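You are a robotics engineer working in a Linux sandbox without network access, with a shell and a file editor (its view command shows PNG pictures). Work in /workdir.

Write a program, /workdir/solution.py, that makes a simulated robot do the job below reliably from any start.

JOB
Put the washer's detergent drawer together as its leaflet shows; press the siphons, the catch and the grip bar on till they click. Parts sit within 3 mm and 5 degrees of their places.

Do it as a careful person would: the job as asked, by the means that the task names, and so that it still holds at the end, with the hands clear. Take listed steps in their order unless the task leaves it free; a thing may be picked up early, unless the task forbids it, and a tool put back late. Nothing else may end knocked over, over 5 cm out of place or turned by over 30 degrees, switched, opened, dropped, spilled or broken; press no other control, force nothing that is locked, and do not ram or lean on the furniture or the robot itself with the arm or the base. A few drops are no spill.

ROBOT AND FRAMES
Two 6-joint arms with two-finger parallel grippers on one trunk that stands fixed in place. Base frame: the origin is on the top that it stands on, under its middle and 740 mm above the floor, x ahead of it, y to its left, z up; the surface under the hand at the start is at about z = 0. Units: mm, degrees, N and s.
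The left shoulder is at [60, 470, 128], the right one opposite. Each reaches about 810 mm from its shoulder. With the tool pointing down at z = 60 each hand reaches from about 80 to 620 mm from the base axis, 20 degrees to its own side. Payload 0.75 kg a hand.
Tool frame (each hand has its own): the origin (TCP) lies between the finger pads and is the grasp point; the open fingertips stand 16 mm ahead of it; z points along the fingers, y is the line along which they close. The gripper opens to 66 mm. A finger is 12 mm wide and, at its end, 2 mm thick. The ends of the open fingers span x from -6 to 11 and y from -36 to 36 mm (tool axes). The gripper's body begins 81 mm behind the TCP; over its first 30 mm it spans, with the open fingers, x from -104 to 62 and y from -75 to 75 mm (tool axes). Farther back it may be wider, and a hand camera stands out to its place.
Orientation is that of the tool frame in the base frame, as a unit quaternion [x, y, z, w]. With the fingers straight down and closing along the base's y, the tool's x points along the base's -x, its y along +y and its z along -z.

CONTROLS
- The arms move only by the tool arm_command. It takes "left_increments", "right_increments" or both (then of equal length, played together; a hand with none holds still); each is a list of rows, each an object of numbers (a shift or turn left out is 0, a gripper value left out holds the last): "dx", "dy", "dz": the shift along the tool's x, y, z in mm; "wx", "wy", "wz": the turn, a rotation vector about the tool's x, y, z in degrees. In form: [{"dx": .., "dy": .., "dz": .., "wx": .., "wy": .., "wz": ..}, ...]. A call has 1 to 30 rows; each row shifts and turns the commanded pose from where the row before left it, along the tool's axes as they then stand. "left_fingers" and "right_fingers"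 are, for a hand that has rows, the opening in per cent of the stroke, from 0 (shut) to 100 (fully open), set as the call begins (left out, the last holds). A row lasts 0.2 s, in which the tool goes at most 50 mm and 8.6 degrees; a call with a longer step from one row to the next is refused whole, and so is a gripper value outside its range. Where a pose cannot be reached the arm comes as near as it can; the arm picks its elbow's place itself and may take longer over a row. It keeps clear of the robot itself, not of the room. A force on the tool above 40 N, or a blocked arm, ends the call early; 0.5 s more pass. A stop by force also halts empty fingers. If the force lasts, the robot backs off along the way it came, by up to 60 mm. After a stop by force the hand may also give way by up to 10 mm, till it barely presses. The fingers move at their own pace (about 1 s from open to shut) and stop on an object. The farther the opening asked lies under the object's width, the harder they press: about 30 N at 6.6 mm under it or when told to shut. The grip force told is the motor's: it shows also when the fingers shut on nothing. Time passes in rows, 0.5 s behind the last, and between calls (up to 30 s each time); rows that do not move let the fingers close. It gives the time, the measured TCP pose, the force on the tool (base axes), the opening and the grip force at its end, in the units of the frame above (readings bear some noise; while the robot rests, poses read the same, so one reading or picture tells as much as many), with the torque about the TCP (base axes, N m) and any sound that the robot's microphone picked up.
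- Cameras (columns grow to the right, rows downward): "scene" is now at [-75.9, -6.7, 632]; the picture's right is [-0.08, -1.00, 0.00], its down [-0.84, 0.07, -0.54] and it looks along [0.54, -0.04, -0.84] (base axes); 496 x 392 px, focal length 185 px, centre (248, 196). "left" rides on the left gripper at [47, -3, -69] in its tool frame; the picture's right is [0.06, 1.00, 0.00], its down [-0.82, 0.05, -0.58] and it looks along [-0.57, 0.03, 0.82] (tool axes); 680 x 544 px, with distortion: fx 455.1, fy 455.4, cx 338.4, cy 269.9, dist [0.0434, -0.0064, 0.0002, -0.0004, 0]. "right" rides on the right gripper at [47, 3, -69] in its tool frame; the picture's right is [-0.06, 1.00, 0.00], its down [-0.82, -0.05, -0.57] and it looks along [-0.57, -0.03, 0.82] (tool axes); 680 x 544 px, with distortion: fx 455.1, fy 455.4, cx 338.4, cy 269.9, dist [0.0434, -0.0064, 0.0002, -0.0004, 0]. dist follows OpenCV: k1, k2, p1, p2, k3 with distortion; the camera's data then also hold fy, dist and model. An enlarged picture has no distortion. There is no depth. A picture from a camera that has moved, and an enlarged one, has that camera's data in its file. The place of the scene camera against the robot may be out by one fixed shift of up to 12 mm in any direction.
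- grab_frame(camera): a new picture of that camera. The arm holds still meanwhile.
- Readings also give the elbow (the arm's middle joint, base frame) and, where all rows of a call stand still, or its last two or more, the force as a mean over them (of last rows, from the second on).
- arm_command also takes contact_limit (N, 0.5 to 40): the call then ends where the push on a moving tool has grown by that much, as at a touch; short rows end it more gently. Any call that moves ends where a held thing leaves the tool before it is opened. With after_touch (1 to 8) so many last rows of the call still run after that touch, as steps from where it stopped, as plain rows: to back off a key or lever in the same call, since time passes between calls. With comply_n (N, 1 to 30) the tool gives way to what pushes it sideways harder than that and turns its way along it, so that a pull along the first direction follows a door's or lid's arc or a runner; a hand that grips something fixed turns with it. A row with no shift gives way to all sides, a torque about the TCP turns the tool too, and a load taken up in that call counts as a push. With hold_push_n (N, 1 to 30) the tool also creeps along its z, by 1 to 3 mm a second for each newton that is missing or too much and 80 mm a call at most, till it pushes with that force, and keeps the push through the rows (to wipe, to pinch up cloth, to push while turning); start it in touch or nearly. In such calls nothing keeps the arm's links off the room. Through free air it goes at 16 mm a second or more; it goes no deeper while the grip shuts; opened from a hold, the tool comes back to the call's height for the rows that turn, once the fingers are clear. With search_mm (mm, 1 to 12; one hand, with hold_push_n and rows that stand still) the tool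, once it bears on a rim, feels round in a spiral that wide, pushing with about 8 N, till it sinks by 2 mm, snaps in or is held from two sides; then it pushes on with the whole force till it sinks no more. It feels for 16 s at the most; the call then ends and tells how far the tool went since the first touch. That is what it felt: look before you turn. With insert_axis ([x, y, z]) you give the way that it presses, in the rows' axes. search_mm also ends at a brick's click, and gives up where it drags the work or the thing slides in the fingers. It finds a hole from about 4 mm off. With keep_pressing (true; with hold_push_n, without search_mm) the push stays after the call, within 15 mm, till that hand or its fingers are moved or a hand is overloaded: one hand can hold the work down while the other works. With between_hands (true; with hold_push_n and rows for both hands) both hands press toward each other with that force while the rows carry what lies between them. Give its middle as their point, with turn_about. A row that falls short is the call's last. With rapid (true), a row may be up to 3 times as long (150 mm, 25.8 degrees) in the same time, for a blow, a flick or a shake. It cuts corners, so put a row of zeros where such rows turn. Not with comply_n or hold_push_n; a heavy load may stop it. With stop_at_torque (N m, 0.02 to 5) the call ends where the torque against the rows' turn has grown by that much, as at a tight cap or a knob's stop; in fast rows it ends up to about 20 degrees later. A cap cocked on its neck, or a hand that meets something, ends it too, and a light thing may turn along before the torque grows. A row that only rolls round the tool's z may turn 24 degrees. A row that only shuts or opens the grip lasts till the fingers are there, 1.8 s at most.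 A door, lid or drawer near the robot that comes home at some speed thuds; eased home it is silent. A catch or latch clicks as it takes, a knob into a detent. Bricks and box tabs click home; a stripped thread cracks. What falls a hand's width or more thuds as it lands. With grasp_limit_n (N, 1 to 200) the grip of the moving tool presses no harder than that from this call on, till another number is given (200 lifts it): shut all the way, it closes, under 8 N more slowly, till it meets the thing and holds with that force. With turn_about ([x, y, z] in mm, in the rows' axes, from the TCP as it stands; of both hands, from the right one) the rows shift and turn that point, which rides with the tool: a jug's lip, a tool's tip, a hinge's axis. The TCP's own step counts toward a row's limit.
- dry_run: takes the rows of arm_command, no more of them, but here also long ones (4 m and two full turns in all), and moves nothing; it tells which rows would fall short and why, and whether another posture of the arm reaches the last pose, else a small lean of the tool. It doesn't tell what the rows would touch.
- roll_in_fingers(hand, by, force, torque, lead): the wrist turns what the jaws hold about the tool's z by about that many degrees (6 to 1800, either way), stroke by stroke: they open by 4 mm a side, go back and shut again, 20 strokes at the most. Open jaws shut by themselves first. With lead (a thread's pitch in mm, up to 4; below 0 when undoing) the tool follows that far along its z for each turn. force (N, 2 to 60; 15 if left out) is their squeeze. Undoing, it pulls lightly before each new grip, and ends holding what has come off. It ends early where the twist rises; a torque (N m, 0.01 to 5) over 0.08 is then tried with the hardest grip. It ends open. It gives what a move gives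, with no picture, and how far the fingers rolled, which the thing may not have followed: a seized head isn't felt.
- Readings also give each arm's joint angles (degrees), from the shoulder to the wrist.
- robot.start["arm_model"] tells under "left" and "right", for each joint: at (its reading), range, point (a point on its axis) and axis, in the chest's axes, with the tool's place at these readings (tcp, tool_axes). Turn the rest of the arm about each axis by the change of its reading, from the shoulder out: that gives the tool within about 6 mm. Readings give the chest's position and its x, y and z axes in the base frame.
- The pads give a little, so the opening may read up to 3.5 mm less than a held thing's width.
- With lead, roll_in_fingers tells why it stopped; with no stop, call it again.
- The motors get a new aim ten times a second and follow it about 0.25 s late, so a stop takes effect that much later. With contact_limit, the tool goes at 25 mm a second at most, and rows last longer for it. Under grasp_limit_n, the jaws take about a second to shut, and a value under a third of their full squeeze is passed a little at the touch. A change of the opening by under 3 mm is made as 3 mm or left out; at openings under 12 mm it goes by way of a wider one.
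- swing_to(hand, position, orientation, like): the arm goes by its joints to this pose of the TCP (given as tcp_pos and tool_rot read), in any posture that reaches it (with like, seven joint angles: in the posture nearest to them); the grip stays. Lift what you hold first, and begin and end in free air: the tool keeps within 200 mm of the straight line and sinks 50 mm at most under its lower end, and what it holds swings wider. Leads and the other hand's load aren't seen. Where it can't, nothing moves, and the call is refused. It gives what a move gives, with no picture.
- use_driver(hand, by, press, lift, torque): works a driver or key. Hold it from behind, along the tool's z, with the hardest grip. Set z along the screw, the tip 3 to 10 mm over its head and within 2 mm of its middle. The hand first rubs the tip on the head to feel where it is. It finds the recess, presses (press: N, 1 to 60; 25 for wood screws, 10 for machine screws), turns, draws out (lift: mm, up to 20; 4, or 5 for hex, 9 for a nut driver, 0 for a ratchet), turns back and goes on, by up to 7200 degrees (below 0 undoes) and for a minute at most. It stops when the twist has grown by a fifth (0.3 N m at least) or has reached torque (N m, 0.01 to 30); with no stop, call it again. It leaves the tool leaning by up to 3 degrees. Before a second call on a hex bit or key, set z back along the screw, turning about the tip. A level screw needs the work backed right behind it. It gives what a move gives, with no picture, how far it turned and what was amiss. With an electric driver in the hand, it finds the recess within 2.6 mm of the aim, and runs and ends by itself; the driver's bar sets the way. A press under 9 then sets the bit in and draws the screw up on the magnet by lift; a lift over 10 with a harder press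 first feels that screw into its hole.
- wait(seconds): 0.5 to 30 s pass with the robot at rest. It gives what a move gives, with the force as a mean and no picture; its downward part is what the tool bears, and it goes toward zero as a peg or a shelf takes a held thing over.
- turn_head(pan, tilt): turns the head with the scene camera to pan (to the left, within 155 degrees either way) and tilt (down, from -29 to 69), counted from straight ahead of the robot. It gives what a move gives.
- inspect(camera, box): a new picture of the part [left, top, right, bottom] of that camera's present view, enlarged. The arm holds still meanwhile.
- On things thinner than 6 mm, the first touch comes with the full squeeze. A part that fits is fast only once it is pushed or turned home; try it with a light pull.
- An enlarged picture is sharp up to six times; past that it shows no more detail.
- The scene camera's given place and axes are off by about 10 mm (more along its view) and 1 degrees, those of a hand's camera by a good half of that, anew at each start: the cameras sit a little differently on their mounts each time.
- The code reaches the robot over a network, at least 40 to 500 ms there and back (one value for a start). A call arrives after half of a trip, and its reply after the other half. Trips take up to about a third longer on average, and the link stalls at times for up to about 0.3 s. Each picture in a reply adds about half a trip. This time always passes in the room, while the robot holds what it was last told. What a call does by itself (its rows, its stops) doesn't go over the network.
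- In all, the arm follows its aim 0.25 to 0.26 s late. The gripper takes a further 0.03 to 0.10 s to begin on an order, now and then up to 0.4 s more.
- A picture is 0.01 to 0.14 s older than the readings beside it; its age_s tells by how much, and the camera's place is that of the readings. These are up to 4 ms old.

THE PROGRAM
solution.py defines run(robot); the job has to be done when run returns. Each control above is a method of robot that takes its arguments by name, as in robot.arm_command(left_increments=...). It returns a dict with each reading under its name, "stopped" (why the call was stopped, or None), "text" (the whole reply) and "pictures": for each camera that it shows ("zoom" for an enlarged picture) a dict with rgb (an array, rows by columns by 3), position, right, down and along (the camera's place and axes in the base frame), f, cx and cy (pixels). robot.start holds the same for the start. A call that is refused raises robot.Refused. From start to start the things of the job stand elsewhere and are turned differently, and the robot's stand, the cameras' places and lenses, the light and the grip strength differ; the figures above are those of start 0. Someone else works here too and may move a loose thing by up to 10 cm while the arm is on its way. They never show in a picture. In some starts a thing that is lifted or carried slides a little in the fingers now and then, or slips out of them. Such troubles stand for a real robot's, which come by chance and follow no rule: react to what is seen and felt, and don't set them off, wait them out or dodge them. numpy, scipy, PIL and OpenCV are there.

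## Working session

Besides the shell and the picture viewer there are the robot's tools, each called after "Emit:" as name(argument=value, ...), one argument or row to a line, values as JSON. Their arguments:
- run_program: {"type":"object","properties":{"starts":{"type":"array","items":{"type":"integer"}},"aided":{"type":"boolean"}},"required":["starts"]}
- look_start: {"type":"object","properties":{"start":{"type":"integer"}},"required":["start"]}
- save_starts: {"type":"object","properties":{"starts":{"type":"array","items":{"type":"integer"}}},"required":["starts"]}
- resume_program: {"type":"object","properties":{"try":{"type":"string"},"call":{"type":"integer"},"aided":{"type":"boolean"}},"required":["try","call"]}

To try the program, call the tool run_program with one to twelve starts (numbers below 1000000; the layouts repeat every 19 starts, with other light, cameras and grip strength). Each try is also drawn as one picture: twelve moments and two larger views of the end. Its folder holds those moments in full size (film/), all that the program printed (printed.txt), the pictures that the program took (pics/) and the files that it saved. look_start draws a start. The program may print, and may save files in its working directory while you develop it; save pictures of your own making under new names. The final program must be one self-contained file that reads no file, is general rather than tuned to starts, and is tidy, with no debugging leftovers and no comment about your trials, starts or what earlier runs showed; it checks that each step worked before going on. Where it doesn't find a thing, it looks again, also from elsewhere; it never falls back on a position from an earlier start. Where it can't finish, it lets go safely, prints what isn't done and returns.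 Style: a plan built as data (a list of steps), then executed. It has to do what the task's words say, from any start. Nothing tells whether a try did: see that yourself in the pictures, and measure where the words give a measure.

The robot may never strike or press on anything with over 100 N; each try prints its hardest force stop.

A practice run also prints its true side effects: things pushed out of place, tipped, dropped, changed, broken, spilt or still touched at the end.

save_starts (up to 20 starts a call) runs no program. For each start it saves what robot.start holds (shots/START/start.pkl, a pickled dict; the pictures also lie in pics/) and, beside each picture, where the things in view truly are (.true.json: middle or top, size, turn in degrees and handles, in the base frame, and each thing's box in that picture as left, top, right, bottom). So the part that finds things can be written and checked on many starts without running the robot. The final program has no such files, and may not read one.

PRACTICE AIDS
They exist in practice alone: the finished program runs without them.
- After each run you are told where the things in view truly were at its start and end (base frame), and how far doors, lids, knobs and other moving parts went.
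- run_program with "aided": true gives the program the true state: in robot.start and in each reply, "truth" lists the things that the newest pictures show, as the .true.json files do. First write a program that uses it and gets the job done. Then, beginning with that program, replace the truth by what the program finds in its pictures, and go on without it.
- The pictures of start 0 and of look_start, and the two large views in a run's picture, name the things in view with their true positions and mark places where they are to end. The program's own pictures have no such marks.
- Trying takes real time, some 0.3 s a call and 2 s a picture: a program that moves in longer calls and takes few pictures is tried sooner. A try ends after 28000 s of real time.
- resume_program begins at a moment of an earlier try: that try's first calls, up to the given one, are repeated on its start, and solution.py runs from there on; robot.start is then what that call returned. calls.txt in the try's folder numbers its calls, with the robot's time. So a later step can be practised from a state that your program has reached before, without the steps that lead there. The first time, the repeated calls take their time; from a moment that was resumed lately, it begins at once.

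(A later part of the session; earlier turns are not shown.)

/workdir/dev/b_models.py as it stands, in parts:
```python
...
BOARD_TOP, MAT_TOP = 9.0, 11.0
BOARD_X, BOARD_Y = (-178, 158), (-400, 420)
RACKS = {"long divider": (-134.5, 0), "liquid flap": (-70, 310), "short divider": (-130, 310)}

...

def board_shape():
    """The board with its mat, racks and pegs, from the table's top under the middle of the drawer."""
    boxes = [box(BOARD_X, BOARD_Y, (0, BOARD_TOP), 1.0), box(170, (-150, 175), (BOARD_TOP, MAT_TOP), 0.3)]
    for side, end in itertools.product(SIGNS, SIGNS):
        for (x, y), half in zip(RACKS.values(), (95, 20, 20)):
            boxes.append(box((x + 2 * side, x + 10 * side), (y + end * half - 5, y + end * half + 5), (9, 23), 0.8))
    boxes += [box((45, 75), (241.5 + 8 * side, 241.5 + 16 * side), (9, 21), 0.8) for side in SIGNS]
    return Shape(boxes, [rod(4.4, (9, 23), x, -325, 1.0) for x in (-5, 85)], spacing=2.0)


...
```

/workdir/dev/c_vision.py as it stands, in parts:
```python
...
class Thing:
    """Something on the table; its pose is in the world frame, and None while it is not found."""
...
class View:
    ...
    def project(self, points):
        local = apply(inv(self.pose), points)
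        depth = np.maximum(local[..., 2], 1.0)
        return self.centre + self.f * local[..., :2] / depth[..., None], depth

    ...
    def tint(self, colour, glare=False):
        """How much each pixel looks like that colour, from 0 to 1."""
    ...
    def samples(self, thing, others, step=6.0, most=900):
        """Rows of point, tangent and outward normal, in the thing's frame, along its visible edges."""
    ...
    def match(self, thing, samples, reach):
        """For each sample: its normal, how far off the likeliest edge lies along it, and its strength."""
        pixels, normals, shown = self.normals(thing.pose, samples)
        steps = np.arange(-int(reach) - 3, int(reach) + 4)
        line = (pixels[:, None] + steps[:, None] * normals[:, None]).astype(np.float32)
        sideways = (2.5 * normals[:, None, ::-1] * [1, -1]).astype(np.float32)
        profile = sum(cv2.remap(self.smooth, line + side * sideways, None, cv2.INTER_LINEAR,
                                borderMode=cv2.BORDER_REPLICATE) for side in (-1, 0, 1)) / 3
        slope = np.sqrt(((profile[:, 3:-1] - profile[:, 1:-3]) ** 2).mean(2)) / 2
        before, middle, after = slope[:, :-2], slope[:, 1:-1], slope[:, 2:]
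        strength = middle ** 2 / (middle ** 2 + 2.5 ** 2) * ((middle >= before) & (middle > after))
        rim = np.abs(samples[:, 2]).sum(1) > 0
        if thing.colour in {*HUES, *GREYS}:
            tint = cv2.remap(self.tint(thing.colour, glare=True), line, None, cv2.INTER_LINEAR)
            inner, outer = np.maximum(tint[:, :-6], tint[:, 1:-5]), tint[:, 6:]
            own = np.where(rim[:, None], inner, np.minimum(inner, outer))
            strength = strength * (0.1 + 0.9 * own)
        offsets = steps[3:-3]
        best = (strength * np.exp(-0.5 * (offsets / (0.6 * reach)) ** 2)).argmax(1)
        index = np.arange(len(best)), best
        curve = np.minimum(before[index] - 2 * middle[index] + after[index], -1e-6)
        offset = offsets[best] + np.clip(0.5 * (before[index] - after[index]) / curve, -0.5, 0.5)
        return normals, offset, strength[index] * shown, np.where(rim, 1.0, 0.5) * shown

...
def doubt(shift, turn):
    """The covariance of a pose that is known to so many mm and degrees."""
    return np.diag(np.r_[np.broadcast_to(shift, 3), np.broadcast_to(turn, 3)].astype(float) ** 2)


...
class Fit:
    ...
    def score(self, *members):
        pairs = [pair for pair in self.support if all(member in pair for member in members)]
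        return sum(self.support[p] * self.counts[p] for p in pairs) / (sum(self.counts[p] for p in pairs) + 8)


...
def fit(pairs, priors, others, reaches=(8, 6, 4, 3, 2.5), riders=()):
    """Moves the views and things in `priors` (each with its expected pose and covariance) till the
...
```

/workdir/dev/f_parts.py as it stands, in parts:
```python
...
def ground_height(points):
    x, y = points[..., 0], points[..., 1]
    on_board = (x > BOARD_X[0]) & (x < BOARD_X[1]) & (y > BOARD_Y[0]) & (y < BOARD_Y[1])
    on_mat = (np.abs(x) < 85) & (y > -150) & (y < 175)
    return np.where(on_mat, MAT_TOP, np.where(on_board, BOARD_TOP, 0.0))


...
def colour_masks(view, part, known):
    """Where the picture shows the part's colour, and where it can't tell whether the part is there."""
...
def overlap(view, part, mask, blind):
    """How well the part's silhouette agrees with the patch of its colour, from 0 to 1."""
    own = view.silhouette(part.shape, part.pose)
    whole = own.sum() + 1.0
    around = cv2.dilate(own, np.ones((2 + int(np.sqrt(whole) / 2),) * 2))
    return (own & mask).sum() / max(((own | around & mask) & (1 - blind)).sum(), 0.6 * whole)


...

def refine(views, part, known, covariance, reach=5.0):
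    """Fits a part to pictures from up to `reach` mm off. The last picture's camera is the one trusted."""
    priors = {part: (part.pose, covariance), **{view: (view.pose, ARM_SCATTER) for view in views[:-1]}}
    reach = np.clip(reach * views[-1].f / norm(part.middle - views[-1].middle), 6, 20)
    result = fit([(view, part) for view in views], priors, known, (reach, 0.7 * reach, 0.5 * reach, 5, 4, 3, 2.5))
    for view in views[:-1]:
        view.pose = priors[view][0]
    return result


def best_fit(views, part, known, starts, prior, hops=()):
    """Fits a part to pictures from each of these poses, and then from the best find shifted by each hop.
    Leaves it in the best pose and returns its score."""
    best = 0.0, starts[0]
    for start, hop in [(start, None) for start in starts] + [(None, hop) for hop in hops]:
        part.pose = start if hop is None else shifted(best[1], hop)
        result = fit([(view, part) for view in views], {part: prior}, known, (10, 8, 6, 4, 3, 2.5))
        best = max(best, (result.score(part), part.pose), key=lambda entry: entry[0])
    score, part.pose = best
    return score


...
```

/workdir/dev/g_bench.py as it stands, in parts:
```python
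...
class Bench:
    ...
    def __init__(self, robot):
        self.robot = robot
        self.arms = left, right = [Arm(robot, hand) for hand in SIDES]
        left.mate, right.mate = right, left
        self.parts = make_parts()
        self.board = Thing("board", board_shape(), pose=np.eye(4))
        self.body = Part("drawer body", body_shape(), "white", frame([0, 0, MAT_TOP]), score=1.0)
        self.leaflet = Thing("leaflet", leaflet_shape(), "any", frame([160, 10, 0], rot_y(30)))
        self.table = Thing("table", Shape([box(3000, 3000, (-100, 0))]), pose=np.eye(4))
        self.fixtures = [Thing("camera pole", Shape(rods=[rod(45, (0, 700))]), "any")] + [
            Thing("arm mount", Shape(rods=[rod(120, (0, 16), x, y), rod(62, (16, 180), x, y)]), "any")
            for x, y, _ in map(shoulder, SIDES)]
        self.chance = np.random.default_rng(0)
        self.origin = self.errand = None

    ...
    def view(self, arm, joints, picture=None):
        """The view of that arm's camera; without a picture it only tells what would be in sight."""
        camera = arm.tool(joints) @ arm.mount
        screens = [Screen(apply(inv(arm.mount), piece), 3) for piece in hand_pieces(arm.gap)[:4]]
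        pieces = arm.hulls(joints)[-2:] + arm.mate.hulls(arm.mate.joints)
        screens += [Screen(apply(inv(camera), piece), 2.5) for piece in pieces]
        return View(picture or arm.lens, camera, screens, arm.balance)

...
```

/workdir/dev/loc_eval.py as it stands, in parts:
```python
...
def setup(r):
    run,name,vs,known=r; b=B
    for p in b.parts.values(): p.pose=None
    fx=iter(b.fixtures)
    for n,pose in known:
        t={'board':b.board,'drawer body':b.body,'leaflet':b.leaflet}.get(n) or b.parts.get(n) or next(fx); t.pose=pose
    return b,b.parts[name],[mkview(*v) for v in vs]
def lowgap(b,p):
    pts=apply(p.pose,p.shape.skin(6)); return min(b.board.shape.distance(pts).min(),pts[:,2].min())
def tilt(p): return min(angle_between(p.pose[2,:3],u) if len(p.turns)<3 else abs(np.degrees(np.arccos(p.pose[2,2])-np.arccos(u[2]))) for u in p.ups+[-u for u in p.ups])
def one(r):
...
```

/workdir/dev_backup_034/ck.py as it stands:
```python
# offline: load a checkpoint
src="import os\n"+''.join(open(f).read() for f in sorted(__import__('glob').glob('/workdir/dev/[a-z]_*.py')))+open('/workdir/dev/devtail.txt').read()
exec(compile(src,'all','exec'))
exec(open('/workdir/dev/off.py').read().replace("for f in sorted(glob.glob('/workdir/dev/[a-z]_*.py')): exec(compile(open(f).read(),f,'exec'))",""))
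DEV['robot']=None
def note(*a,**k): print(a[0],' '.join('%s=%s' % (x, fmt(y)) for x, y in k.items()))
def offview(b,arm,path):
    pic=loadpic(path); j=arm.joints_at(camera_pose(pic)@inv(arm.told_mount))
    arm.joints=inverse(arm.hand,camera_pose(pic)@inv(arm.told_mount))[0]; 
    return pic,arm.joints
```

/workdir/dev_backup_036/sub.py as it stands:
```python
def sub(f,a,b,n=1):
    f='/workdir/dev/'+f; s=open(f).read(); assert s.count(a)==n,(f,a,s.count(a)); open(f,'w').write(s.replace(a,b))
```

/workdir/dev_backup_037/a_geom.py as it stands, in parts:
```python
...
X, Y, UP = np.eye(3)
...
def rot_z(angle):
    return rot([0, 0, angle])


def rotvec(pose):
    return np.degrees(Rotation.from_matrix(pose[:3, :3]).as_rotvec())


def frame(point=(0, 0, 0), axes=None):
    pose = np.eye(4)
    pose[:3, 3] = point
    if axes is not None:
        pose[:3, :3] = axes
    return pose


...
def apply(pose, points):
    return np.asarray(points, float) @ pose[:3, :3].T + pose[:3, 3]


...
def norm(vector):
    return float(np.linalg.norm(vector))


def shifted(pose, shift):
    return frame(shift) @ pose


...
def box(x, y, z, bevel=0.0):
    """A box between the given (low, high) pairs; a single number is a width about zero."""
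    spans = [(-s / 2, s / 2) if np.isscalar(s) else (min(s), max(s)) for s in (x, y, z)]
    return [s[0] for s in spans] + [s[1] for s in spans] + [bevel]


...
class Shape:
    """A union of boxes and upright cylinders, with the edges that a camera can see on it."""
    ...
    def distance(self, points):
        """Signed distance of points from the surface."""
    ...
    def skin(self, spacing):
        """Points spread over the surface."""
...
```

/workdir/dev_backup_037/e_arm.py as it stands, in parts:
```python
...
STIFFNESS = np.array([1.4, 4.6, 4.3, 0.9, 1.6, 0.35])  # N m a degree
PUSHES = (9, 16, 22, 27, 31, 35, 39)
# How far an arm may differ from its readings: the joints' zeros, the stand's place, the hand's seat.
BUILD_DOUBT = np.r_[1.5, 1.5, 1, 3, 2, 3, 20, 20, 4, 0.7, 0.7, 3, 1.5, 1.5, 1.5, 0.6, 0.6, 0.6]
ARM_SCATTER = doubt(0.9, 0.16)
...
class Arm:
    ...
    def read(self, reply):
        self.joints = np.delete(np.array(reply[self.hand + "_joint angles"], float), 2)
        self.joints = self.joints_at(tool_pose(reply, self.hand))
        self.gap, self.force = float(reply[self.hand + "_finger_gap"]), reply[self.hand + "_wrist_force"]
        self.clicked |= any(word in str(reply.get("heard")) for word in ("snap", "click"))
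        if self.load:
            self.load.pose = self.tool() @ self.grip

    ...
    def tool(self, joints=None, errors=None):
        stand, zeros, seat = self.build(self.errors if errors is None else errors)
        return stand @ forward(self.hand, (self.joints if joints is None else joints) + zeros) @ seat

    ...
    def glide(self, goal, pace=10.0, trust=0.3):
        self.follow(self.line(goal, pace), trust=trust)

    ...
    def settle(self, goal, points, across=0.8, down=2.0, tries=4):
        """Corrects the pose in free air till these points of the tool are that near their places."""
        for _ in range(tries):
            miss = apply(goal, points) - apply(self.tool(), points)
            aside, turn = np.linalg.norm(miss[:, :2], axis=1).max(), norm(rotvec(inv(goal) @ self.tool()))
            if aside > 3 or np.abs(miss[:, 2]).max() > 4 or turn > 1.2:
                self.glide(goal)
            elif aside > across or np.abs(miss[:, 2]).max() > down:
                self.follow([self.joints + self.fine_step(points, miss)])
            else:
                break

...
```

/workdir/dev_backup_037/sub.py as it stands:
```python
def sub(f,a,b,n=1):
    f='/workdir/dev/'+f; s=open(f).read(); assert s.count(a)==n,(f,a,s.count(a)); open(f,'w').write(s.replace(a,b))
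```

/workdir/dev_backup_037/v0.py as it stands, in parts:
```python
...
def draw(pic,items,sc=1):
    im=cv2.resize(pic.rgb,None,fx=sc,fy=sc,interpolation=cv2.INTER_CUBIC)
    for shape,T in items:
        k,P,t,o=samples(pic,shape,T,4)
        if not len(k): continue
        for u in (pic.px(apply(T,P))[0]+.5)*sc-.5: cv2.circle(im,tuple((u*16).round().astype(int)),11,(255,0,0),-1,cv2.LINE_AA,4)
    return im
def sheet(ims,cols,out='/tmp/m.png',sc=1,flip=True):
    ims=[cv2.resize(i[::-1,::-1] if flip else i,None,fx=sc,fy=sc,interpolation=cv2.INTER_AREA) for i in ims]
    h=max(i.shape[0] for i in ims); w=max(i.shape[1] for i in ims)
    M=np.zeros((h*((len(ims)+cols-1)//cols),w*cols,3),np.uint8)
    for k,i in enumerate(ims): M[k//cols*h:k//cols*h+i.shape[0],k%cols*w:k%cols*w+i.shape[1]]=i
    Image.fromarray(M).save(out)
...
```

```bash
cd /workdir && python3 - <<'E'
exec(open('/workdir/dev/sub.py').read())
sub('b_models.py','def board_shape():','@cache\ndef board_shape():')
s=open('/workdir/dev/f_parts.py').read()
a=s.index('def refine('); b=s.index('def best_fit(')
sub('f_parts.py',s[a:b],'''def sunk(part):
    """How deep the part's pose would put it into the board or the table."""
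    points = apply(part.pose, part.shape.skin(6))
    return -min(board_shape().distance(points).min(), points[:, 2].min())


def refine(views, part, known, covariance, reach=5.0):
    """Fits a loose part to pictures from up to `reach` mm off, and once more on the ground if that sinks it.
    The last picture's camera is the one trusted."""
    pairs, cameras = [(view, part) for view in views], {view: (view.pose, ARM_SCATTER) for view in views[:-1]}
    reach = np.clip(reach * views[-1].f / norm(part.middle - views[-1].middle), 6, 20)
    reaches = reach, 0.7 * reach, 0.5 * reach, 5, 4, 3, 2.5
    result = fit(pairs, {part: (part.pose, covariance), **cameras}, known, reaches)
    if sunk(part) > 1.2:
        part.pose = shifted(part.pose, sunk(part) * UP)
        result = fit(pairs, {part: (part.pose, doubt((5, 5, 0.1), (1, 1, 3))), **cameras}, known, reaches)
    for view, (view.pose, _) in cameras.items():
        pass
    return result


'''.replace('''    for view, (view.pose, _) in cameras.items():
        pass
''','''    for view in cameras:
        view.pose = cameras[view][0]
'''))
sub('e_arm.py','''        """Corrects the pose in free air till these points of the tool are that near their places."""
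        for _ in range(tries):
''','''        """Corrects the pose till these points of the tool are that near their places. If the hand comes to
        bear on something, it eases off instead."""
        for _ in range(tries):
            if self.force[2] > TOUCH:
                return self.glide(shifted(self.tool(), 2.5 * UP), trust=0)
''')
sub('e_arm.py','''PUSHES = (9, 16, 22, 27, 31, 35, 39)
''','''TOUCH, PUSHES = 10, (9, 16, 22, 27, 31, 35, 39)
''')
E
timeout 575 python3 dev/loc_eval.py '*' /tmp/E1.pkl
```

```text
long divider    gap0 [-0.8 -0.6 -0.4 -0.1  0. ] gap [-1.  -0.8 -0.2  0.   0.2] tilt [0.2 0.3 0.6 0.7 0.8] moved [0.7 1.  1.1] sc [0.74 0.75 0.82] all [0.79 0.8  0.84] t4.1
liquid flap     gap0 [-0.8 -0.5 -0.   0.1  0.2] gap [-0.8 -0.7 -0.3  0.   0.2] tilt [0.1 0.1 0.2 0.2 0.6] moved [0.3 0.8 1. ] sc [0.68 0.71 0.73] all [0.78 0.84 0.87] t1.6
short divider   gap0 [-0.9 -0.7 -0.   0.1  0.2] gap [-0.7 -0.5 -0.1  0.   0.1] tilt [0.  0.1 0.2 0.3 0.3] moved [0.5 1.  1.1] sc [0.77 0.79 0.82] all [0.8  0.82 0.87] t1.4
softener cup    gap0 [-0.8 -0.5  0.1  0.6  1. ] gap [-0.8 -0.5  0.3  1.1  1.3] tilt [ 0.   0.1  0.2 11.  16.1] moved [0.9 1.9 2.5] sc [0.8  0.84 0.88] all [0.78 0.82 0.86] t2.8
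bleach cup      gap0 [-1.1 -0.6 -0.2  0.   0.8] gap [-1.1 -0.7 -0.2  0.5  0.8] tilt [ 0.1  0.1  0.2  0.4 15.9] moved [1.4 2.  2.4] sc [0.81 0.85 0.88] all [0.73 0.81 0.86] t2.8
softener siphon gap0 [-0.9 -0.8  0.   0.5  0.7] gap [-1.2 -0.5 -0.1  0.5  1.1] tilt [0.  0.1 0.4 0.6 1.9] moved [0.8 1.4 2. ] sc [0.74 0.77 0.8 ] all [0.75 0.8  0.86] t2.0
bleach siphon   gap0 [-0.9 -0.8 -0.2  0.7  0.8] gap [-0.9 -0.5 -0.4  0.3  0.7] tilt [0.1 0.1 0.4 1.1 7.5] moved [0.9 1.5 2.2] sc [0.7  0.75 0.8 ] all [0.77 0.8  0.84] t2.1
release catch   gap0 [-0.2 -0.1  0.9  1.7  1.8] gap [-0.9 -0.4  0.1  0.9  1.3] tilt [ 0.1  0.2  0.9  7.6 22. ] moved [1.4 2.6 2.7] sc [0.73 0.79 0.81] all [0.75 0.76 0.81] t2.6
front panel     gap0 [-1.  -0.7  0.2  0.9  1.2] gap [-0.6 -0.6  0.6  1.1  1.3] tilt [0.  0.1 0.2 0.2 0.6] moved [0.8 1.7 2.4] sc [0.69 0.74 0.8 ] all [0.72 0.75 0.84] t3.5
grip bar        gap0 [-1.2 -1.1 -0.4  0.1  0.2] gap [-4.2 -1.  -0.3 -0.1  0.1] tilt [ 0.3  0.8  1.7  7.7 10.2] moved [0.9 1.9 9.5] sc [0.66 0.73 0.83] all [0.63 0.74 0.8 ] t1.2
```

```bash
cd /workdir && cat > /tmp/e.py <<'E'
import pickle,sys,numpy as np
np.set_printoptions(precision=2,suppress=True,linewidth=200)
for f in sys.argv[2:]:
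  print(f)
  for e in pickle.load(open(f,'rb')):
    if e['name']==sys.argv[1]: print(e['run'],np.array(e['sc']),'g0 %.1f gap %.1f tilt %.1f'%(e['g0'],e['gap'],e['tilt']),e['moved'],'score %.2f all %.2f'%(e['score'],e['all']),e['mid'])
E
python3 /tmp/e.py 'grip bar' /tmp/E1.pkl
cat > /tmp/bv.py <<'E'
import sys; sel=sys.argv[2].split(','); sys.argv=['',sys.argv[1]]
exec(open('/workdir/dev/loc_eval.py').read())
ims=[]
for r in R:
    if r[0][-2:] in sel:
        e=one(r); b,p,vs=setup(r); p.pose=e['pose']
        for v in vs[-3:]:
            c=(v.project(p.middle)[0]*1.6).astype(int); im=draw(v,[p],1.6,b.things); ims.append(im[max(c[1]-190,0):c[1]+190,max(c[0]-250,0):c[0]+250].copy())
sheet(ims,3)
E
```

```text
/tmp/E1.pkl
036_start57 [0.87 0.88] g0 -0.7 gap -0.1 tilt 1.3 [-0.01  0.43  0.59  0.1   0.01  0.14] score 0.84 all 0.88 [ 29.85 286.85  16.66]
036_start58 [0.9  0.78] g0 -1.1 gap -0.3 tilt 10.2 [-1.42  0.74  1.07  0.27  0.28 -0.1 ] score 0.84 all 0.75 [167.21 291.25  15.03]
036_start60 [0.81 0.82 0.78] g0 -0.4 gap -1.0 tilt 0.5 [ 0.23 -0.66 -0.42  0.28 -0.11 -0.05] score 0.81 all 0.76 [  0.97 404.31  15.73]
036_start61 [0.87 0.81 0.81] g0 -0.8 gap -0.7 tilt 4.2 [-0.02  0.59  0.22  0.17 -0.29 -0.1 ] score 0.90 all 0.82 [ 19.85 298.84  16.47]
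036_start62 [0.81 0.72 0.66 0.71] g0 -0.2 gap -0.1 tilt 7.9 [ 0.67 -0.21 -0.08 -0.66 -1.29 -0.13] score 0.64 all 0.74 [143.04 289.36  17.52]
036_start63 [0.85 0.88] g0 -0.9 gap 0.0 tilt 3.2 [-0.28 -0.52 -0.32 -1.99 -0.47  1.27] score 0.80 all 0.88 [ 14.2  395.56  16.98]
036_start64 [0.8  0.84] g0 -1.0 gap -0.3 tilt 2.3 [ 0.65  1.07  0.87  0.42  0.44 -0.04] score 0.77 all 0.79 [ 14.61 331.74  17.03]
036_start65 [0.9  0.84] g0 -0.1 gap 0.1 tilt 0.8 [-0.11  0.8   0.03  0.67 -0.85 -0.01] score 0.80 all 0.82 [  3.74 315.17  16.7 ]
036_start66 [0.84 0.85] g0 -1.2 gap -0.2 tilt 1.3 [ 0.03  0.61  0.57  2.04 -2.85 -0.06] score 0.89 all 0.85 [ 95.28 390.42  16.59]
036_start67 [0.82 0.84] g0 -0.6 gap -0.6 tilt 8.8 [ 0. -0.  0.  0.  0.  0.] score 0.41 all 0.63 [-17.54 337.37  17.33]
036_start68 [0.85 0.86] g0 -1.0 gap -1.0 tilt 0.9 [-0.26  0.61 -0.09  0.05 -0.11  0.07] score 0.86 all 0.86 [117.66 383.56  15.6 ]
038_start81 [0.72 0.82] g0 -0.7 gap -0.1 tilt 0.8 [ 0.51  0.31  0.63 -0.14 -0.2  -0.06] score 0.81 all 0.77 [143.41 288.51  16.58]
038_start82 [0.82 0.83] g0 -0.1 gap -0.3 tilt 0.9 [ 0.77  0.47 -0.2   0.29 -0.12  0.07] score 0.75 all 0.80 [ 14.27 395.07  16.35]
038_start83 [0.89 0.85] g0 -0.4 gap -1.0 tilt 1.3 [ 0.77  0.55 -1.08  0.16 -0.5   0.13] score 0.83 all 0.83 [ 14.14 331.39  15.7 ]
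038_start84 [0.81 0.74] g0 -0.1 gap -0.1 tilt 4.6 [ 0.88  1.9  -0.23  1.21 -1.78 -0.16] score 0.89 all 0.85 [  3.52 315.28  17.02]
038_start85 [0.83 0.79] g0 -0.0 gap -1.0 tilt 0.8 [ 0.74 -0.36 -0.89  0.22 -0.34 -0.14] score 0.81 all 0.80 [ 95.95 390.01  15.79]
038_start86 [0.82 0.85] g0 0.2 gap -0.4 tilt 0.3 [-0.89  1.4  -0.92  0.09 -0.88 -0.53] score 0.90 all 0.83 [-17.93 339.04  16.2 ]
038_start87 [0.81 0.73] g0 -0.2 gap -0.3 tilt 7.1 [-0.68 -0.23 -0.45 -0.37  0.92 -0.79] score 0.75 all 0.80 [118.37 384.31  17.29]
038_start88 [0.75 0.76] g0 0.1 gap -0.6 tilt 2.2 [ 0.66 -0.57 -0.9   0.51 -1.16  0.88] score 0.88 all 0.77 [149.34 331.04  16.21]
038_start89 [0.88 0.66] g0 -1.2 gap -4.2 tilt 1.3 [ 0.35  4.64 -8.3   3.56 -1.17  0.54] score 0.58 all 0.72 [-31.6  316.47  10.67]
038_start90 [0.88 0.84] g0 0.2 gap -0.7 tilt 2.2 [-0.12  0.71 -0.77  1.24  0.55  0.06] score 0.87 all 0.84 [ 37.68 408.04  16.39]
038_start91 [0.89 0.87] g0 -0.2 gap -0.1 tilt 1.7 [ 0.38  0.7   0.05  0.28 -0.03  0.11] score 0.86 all 0.89 [119.03 301.88  16.76]
038_start92 [0.81 0.8 ] g0 -0.0 gap -0.1 tilt 4.0 [-0.23 -1.07 -0.01 -0.06  0.23  0.04] score 0.77 all 0.76 [ 12.86 388.45  17.03]
```

```bash
cd /workdir && python3 - <<'E'
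exec(open('/workdir/dev/sub.py').read())
sub('b_models.py','@cache\ndef board_shape():','def board_shape():')
sub('b_models.py','''RACKS = {''','''MAT_X, MAT_Y = (-85, 85), (-150, 175)
GROUND = Shape([box(x, y, (-100, top)) for x, y, top in (
    (3000, 3000, 0), (BOARD_X, BOARD_Y, BOARD_TOP), (MAT_X, MAT_Y, MAT_TOP))])
RACKS = {''')
sub('b_models.py','box(170, (-150, 175), (BOARD_TOP, MAT_TOP), 0.3)','box(MAT_X, MAT_Y, (BOARD_TOP, MAT_TOP), 0.3)')
sub('f_parts.py','''    x, y = points[..., 0], points[..., 1]
    on_board = (x > BOARD_X[0]) & (x < BOARD_X[1]) & (y > BOARD_Y[0]) & (y < BOARD_Y[1])
    on_mat = (np.abs(x) < 85) & (y > -150) & (y < 175)
    return np.where(on_mat, MAT_TOP, np.where(on_board, BOARD_TOP, 0.0))
''','''    spots = points[..., None, :2]
    over = ((spots > GROUND.boxes[:, :2]) & (spots < GROUND.boxes[:, 3:5])).all(-1)
    return (over * GROUND.boxes[:, 5]).max(-1)
''')
sub('f_parts.py','''def sunk(part):
    """How deep the part's pose would put it into the board or the table."""
    points = apply(part.pose, part.shape.skin(6))
    return -min(board_shape().distance(points).min(), points[:, 2].min())


''','')
sub('f_parts.py','''    if sunk(part) > 1.2:
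        part.pose = shifted(part.pose, sunk(part) * UP)
''','''    sunk = -GROUND.distance(apply(part.pose, part.shape.skin(6))).min()
    if sunk > 1.2:
        part.pose = shifted(part.pose, sunk * UP)
''')
sub('g_bench.py','''self.table = Thing("table", Shape([box(3000, 3000, (-100, 0))]), pose=np.eye(4))''','''self.table = Thing("table", GROUND, pose=np.eye(4))''')
E
sed -i 's/return min(b.board.shape.distance(pts).min(),pts\[:,2\].min())/return GROUND.distance(pts).min()/' dev/loc_eval.py; python3 /tmp/bv.py bar 58,62,67,89
```

```text
(no output)
```

View /tmp/m.png

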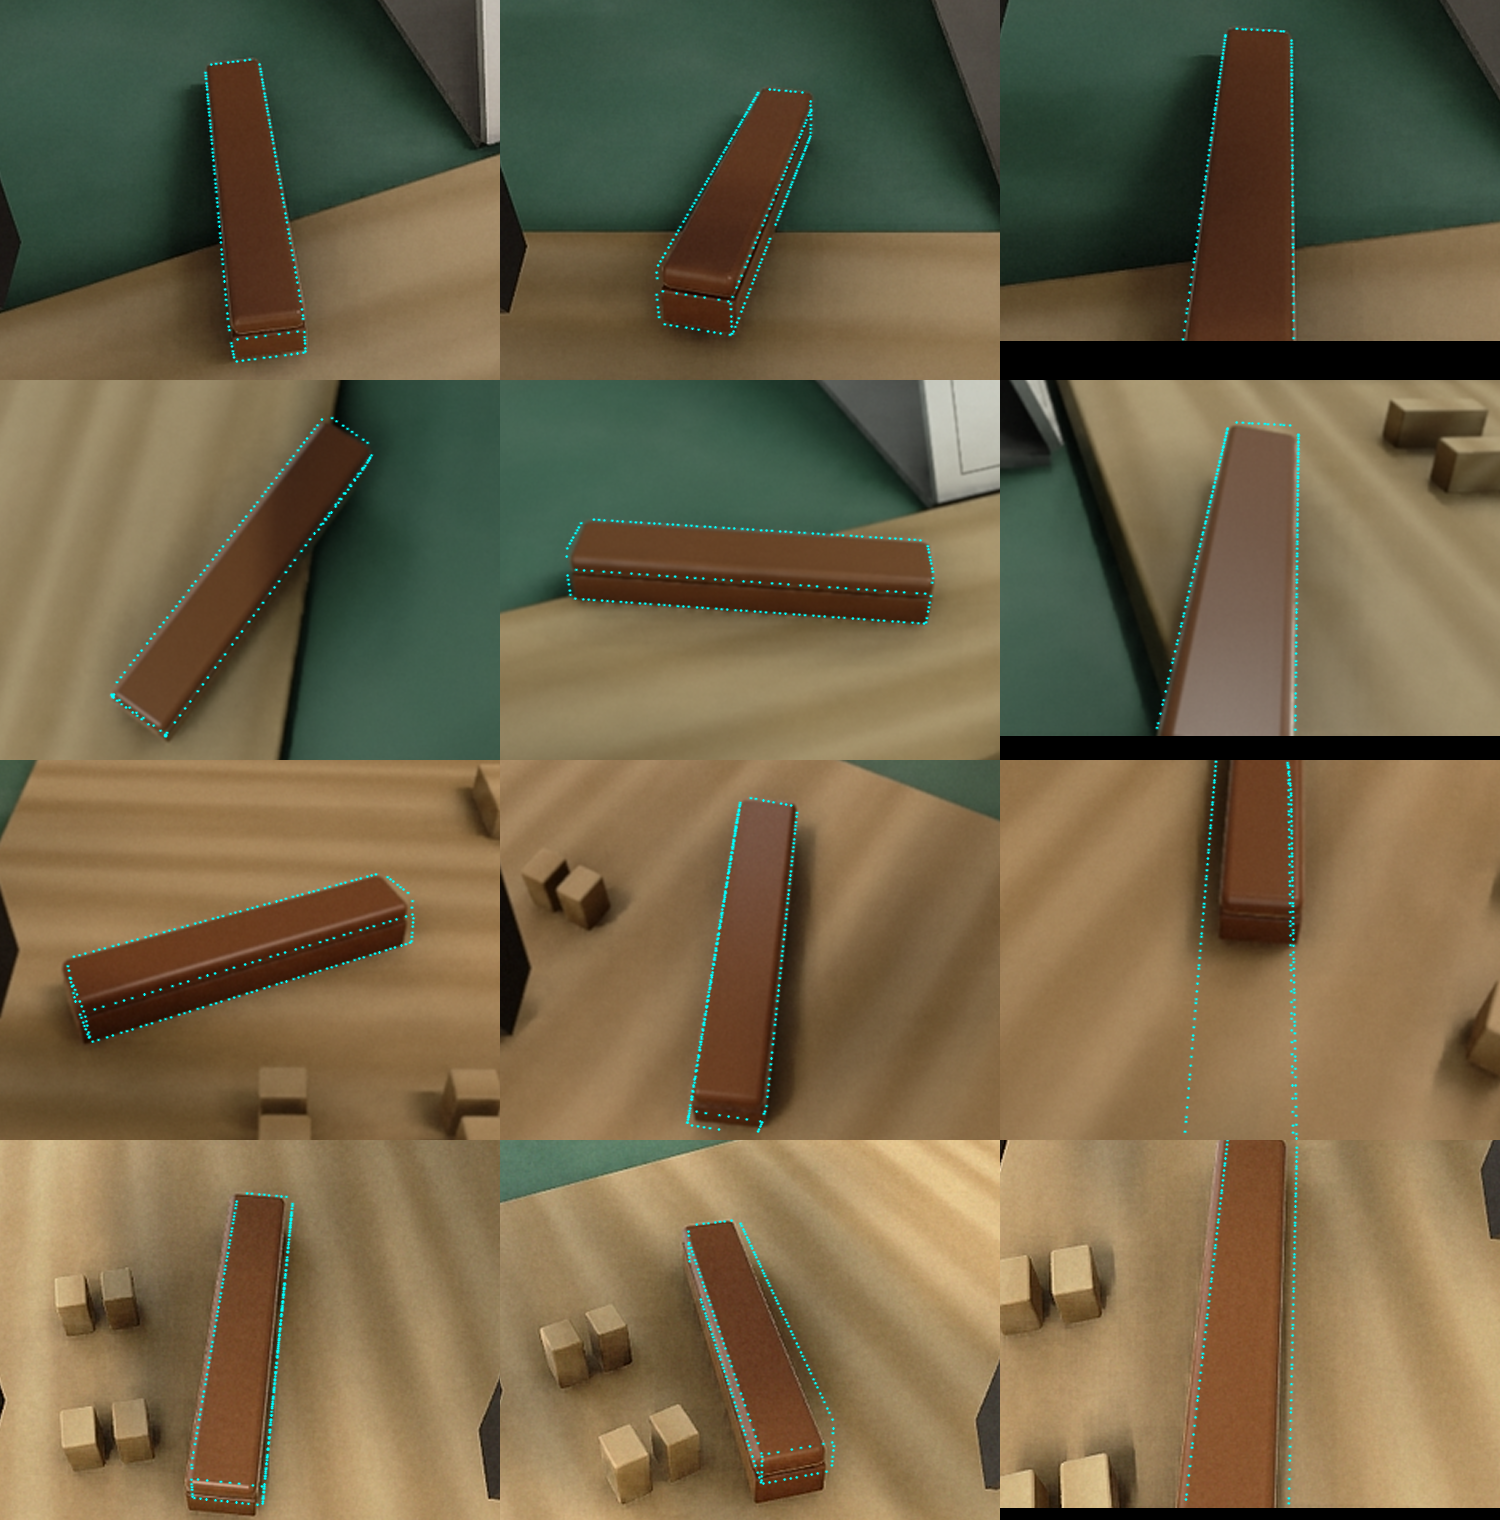

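```bash
cd /workdir && cat > /tmp/b2.py <<'E'
import sys; sys.argv=['','bar']
exec(open('/workdir/dev/loc_eval.py').read())
r=[r for r in R if r[0].endswith('89')][0]
b,p,vs=setup(r); ims=[]
for dx,dy in itertools.product((-1.5,0,1.5),(-1.5,0,1.5)):
  p.pose=frame([-34+dx,312+dy,9],rot_z(74))
  res=refine(vs,p,b.things,doubt(2.5,2),3); print(dx,dy,p.middle,rotvec(p.pose),[round(res.score(v),2) for v in vs],[round(overlap(v,p,*colour_masks(v,p,b.things)),2) for v in vs])
p.pose=frame([-34,312,9],rot_z(74)); refine(vs,p,b.things,doubt(2.5,2),3)
for k in range(2):
  for v in vs[-3:]:
    c=(v.project(p.middle)[0]*1.6).astype(int); im=draw(v,[p],1.6,b.things) if k==0 else cv2.resize(cv2.merge([(v.tint('brown',True)*255).astype(np.uint8)]*3),None,fx=1.6,fy=1.6); ims.append(im[max(c[1]-190,0):c[1]+190,max(c[0]-250,0):c[0]+250].copy())
sheet(ims,3)
E
python3 /tmp/b2.py
```

```text
-1.5 -1.5 [-34.36 311.73  17.25] [-0.5   0.71 74.22] [0.77, 0.63, 0.68] [np.float64(0.92), np.float64(0.88), np.float64(0.95)]
-1.5 0 [-34.36 311.74  17.26] [-0.5   0.71 74.22] [0.77, 0.63, 0.68] [np.float64(0.92), np.float64(0.88), np.float64(0.95)]
-1.5 1.5 [-34.33 311.86  17.06] [-0.29  0.81 74.25] [0.76, 0.64, 0.7] [np.float64(0.92), np.float64(0.88), np.float64(0.95)]
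0 -1.5 [-31.57 314.55  17.19] [-2.28  1.18 74.4 ] [0.73, 0.57, 0.46] [np.float64(0.8), np.float64(0.81), np.float64(0.8)]
0 0 [-34.36 311.97  16.92] [ 0.36  1.3  74.27] [0.76, 0.63, 0.7] [np.float64(0.91), np.float64(0.87), np.float64(0.95)]
0 1.5 [-34.29 312.23  16.56] [ 0.41  1.29 74.27] [0.74, 0.68, 0.72] [np.float64(0.92), np.float64(0.88), np.float64(0.95)]
1.5 -1.5 [-30.83 317.59  17.9 ] [ 0.9  -0.1  74.26] [0.72, 0.48, 0.43] [np.float64(0.75), np.float64(0.77), np.float64(0.77)]
1.5 0 [-30.87 317.54  17.39] [ 0.71  0.01 74.28] [0.71, 0.49, 0.43] [np.float64(0.76), np.float64(0.78), np.float64(0.77)]
1.5 1.5 [-30.87 317.87  17.08] [ 1.02  0.81 74.34] [0.63, 0.47, 0.44] [np.float64(0.76), np.float64(0.78), np.float64(0.77)]
```

View /tmp/m.png

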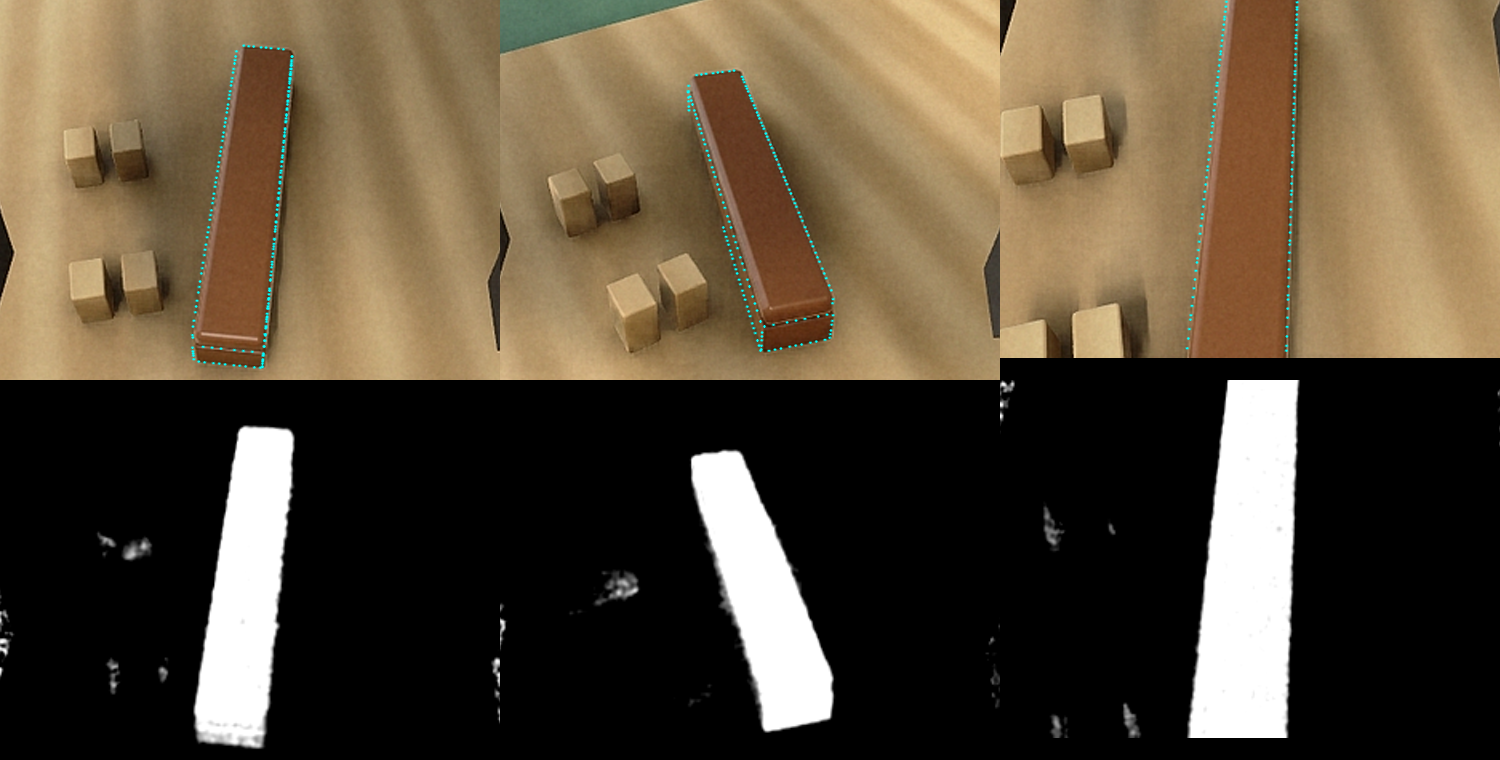

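```bash
cd /workdir && python3 - <<'E'
exec(open('/workdir/dev/sub.py').read())
sub('c_vision.py','''        rim = np.abs(samples[:, 2]).sum(1) > 0
''','''        rim, offsets = np.abs(samples[:, 2]).sum(1) > 0, steps[3:-3]
        likely = np.exp(-0.5 * (offsets / (0.6 * reach)) ** 2)
''')
sub('c_vision.py','''            strength = strength * (0.1 + 0.9 * own)
        offsets = steps[3:-3]
        best = (strength * np.exp(-0.5 * (offsets / (0.6 * reach)) ** 2)).argmax(1)
''','''            strength, likely = strength * (0.1 + 0.9 * own), likely * (1 - 0.5 * outer * rim[:, None])
        best = (strength * likely).argmax(1)
''')
E
timeout 575 python3 dev/loc_eval.py '*' /tmp/E2.pkl; python3 /tmp/e.py 'grip bar' /tmp/E2.pkl
```

```text
long divider    gap0 [-0.6 -0.6 -0.3  0.   0.2] gap [-1.  -0.8 -0.2  0.1  0.3] tilt [0.2 0.3 0.6 0.7 0.8] moved [0.7 1.  1.2] sc [0.74 0.75 0.82] all [0.78 0.8  0.84] t4.2
liquid flap     gap0 [-1.2 -0.5 -0.2  0.1  0.3] gap [-0.8 -0.6 -0.3  0.1  0.1] tilt [0.1 0.1 0.2 0.2 0.5] moved [0.3 0.7 0.8] sc [0.69 0.71 0.73] all [0.78 0.84 0.86] t1.4
short divider   gap0 [-0.9 -0.8 -0.   0.1  0.2] gap [-0.8 -0.7 -0.2  0.   0.1] tilt [0.  0.1 0.2 0.3 0.4] moved [0.5 0.9 1.1] sc [0.77 0.79 0.82] all [0.8  0.82 0.86] t1.3
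softener cup    gap0 [-0.8 -0.5  0.1  0.6  1. ] gap [-0.8 -0.5  0.3  1.1  1.3] tilt [ 0.   0.1  0.2 11.  16.1] moved [0.9 1.9 2.5] sc [0.8  0.84 0.88] all [0.78 0.82 0.86] t2.7
bleach cup      gap0 [-1.1 -0.6 -0.2  0.   0.8] gap [-1.1 -0.7 -0.2  0.5  0.8] tilt [ 0.1  0.1  0.2  0.4 15.9] moved [1.4 2.  2.4] sc [0.81 0.85 0.88] all [0.73 0.8  0.86] t2.7
softener siphon gap0 [-0.9 -0.8 -0.   0.5  0.8] gap [-1.2 -0.5 -0.1  0.5  1.1] tilt [0.  0.1 0.4 0.6 1.9] moved [0.8 1.4 2. ] sc [0.74 0.76 0.8 ] all [0.75 0.78 0.86] t2.0
bleach siphon   gap0 [-0.9 -0.8 -0.2  0.7  0.8] gap [-0.9 -0.5 -0.4  0.3  0.7] tilt [0.  0.1 0.4 1.1 7.5] moved [0.9 1.5 2.2] sc [0.7  0.75 0.8 ] all [0.77 0.79 0.84] t1.9
release catch   gap0 [-0.2  0.1  1.   1.6  1.8] gap [-0.9 -0.4  0.1  0.9  1.3] tilt [ 0.1  0.3  0.9  7.6 22. ] moved [1.5 2.6 2.8] sc [0.73 0.78 0.81] all [0.75 0.76 0.81] t2.4
front panel     gap0 [-1.  -0.7  0.4  1.1  1.4] gap [-0.6 -0.5  0.6  1.2  1.4] tilt [0.1 0.1 0.2 0.2 0.6] moved [0.9 2.1 3.1] sc [0.69 0.74 0.79] all [0.72 0.75 0.84] t3.3
grip bar        gap0 [-1.1 -1.  -0.2  0.   0.6] gap [-1.1 -1.  -0.3 -0.1  0.1] tilt [0.3 0.6 1.9 6.1 9.9] moved [0.8 1.5 1.7] sc [0.72 0.76 0.84] all [0.65 0.75 0.8 ] t1.1
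/tmp/E2.pkl
036_start57 [0.82 0.88] g0 -0.7 gap -0.1 tilt 1.3 [-0.02  0.42  0.56  0.06  0.01  0.13] score 0.84 all 0.89 [ 29.84 286.85  16.64]
036_start58 [0.9  0.75] g0 -0.3 gap -1.0 tilt 9.9 [ 0.42  0.75 -0.97 -0.21 -0.27 -0.14] score 0.85 all 0.76 [167.95 291.09  14.12]
036_start60 [0.82 0.82 0.8 ] g0 -0.7 gap -0.9 tilt 0.5 [ 0.14 -0.34 -0.06  0.2  -0.2  -0.03] score 0.81 all 0.77 [  0.93 404.39  15.85]
036_start61 [0.87 0.82 0.81] g0 -0.7 gap -0.6 tilt 3.8 [-0.03  0.56  0.12  0.01  0.09 -0.1 ] score 0.90 all 0.82 [ 19.82 298.8   16.44]
036_start62 [0.84 0.71 0.72 0.72] g0 -0.4 gap -0.2 tilt 8.2 [ 0.15 -0.36  0.08 -0.79 -0.75 -0.43] score 0.66 all 0.69 [142.7  289.06  17.49]
036_start63 [0.84 0.88] g0 -0.9 gap 0.1 tilt 3.8 [-0.37 -0.42 -0.15 -1.47 -0.68  1.25] score 0.79 all 0.88 [ 14.11 395.66  17.16]
036_start64 [0.87 0.84] g0 -1.0 gap -0.3 tilt 2.4 [ 0.65  1.08  0.87  0.34  0.4  -0.05] score 0.77 all 0.79 [ 14.62 331.75  17.03]
036_start65 [0.9  0.84] g0 -0.1 gap 0.1 tilt 0.8 [-0.11  0.8   0.03  0.67 -0.85 -0.01] score 0.80 all 0.82 [  3.74 315.17  16.7 ]
036_start66 [0.84 0.85] g0 -1.1 gap -0.2 tilt 1.1 [ 0.06  0.57  0.55  2.02 -2.84 -0.06] score 0.89 all 0.85 [ 95.31 390.42  16.57]
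036_start67 [0.82 0.84] g0 -0.1 gap -0.1 tilt 2.9 [ 0. -0.  0.  0.  0.  0.] score 0.41 all 0.65 [-17.   337.49  17.07]
036_start68 [0.85 0.86] g0 -1.0 gap -1.0 tilt 0.9 [-0.26  0.62 -0.09  0.06 -0.1   0.07] score 0.86 all 0.86 [117.67 383.57  15.6 ]
038_start81 [0.85 0.83] g0 -0.5 gap -0.1 tilt 0.8 [ 0.33  0.05  0.58  0.34  0.04 -0.09] score 0.81 all 0.77 [143.37 288.42  16.66]
038_start82 [0.64 0.84] g0 -0.2 gap -0.6 tilt 0.6 [ 1.03  0.34 -0.49  0.4  -0.21  0.06] score 0.74 all 0.80 [ 14.51 395.    16.02]
038_start83 [0.89 0.85] g0 -0.2 gap -1.1 tilt 1.3 [-0.62 -0.2  -1.09  0.12 -0.26  0.11] score 0.83 all 0.84 [ 14.17 331.4   15.67]
038_start84 [0.81 0.76] g0 0.6 gap -0.1 tilt 4.5 [-0.89  0.81 -0.89  0.33 -0.79 -0.21] score 0.89 all 0.85 [  3.52 315.29  17.03]
038_start85 [0.83 0.79] g0 -0.0 gap -1.0 tilt 0.8 [ 0.74 -0.35 -0.87  0.22 -0.34 -0.14] score 0.81 all 0.80 [ 95.94 390.01  15.8 ]
038_start86 [0.82 0.84] g0 0.0 gap -0.4 tilt 0.3 [-0.85  1.29 -0.78  0.02 -0.79 -0.52] score 0.90 all 0.82 [-17.94 339.04  16.21]
038_start87 [0.81 0.76] g0 -0.0 gap -0.1 tilt 6.5 [ 0.77  1.26 -0.47 -0.41  0.19 -0.65] score 0.74 all 0.76 [117.8  383.65  17.39]
038_start88 [0.77 0.8 ] g0 -0.2 gap -0.8 tilt 3.6 [ 0.12  0.11 -0.83 -0.43 -1.13  0.15] score 0.82 all 0.79 [149.08 331.53  16.18]
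038_start89 [0.88 0.82] g0 -0.3 gap -0.5 tilt 1.2 [-0.41  0.34 -0.22  0.12  0.25 -0.2 ] score 0.72 all 0.75 [-34.3  312.16  16.6 ]
038_start90 [0.88 0.84] g0 0.2 gap -0.7 tilt 2.3 [-0.12  0.68 -0.74  1.11  0.44  0.06] score 0.87 all 0.84 [ 37.67 408.03  16.41]
038_start91 [0.89 0.87] g0 -0.2 gap -0.1 tilt 1.9 [0.37 0.7  0.07 0.04 0.06 0.09] score 0.86 all 0.88 [119.02 301.86  16.78]
038_start92 [0.8 0.8] g0 -0.0 gap -0.1 tilt 4.0 [-0.23 -1.06 -0.02 -0.06  0.27  0.04] score 0.77 all 0.76 [ 12.86 388.45  17.03]
```

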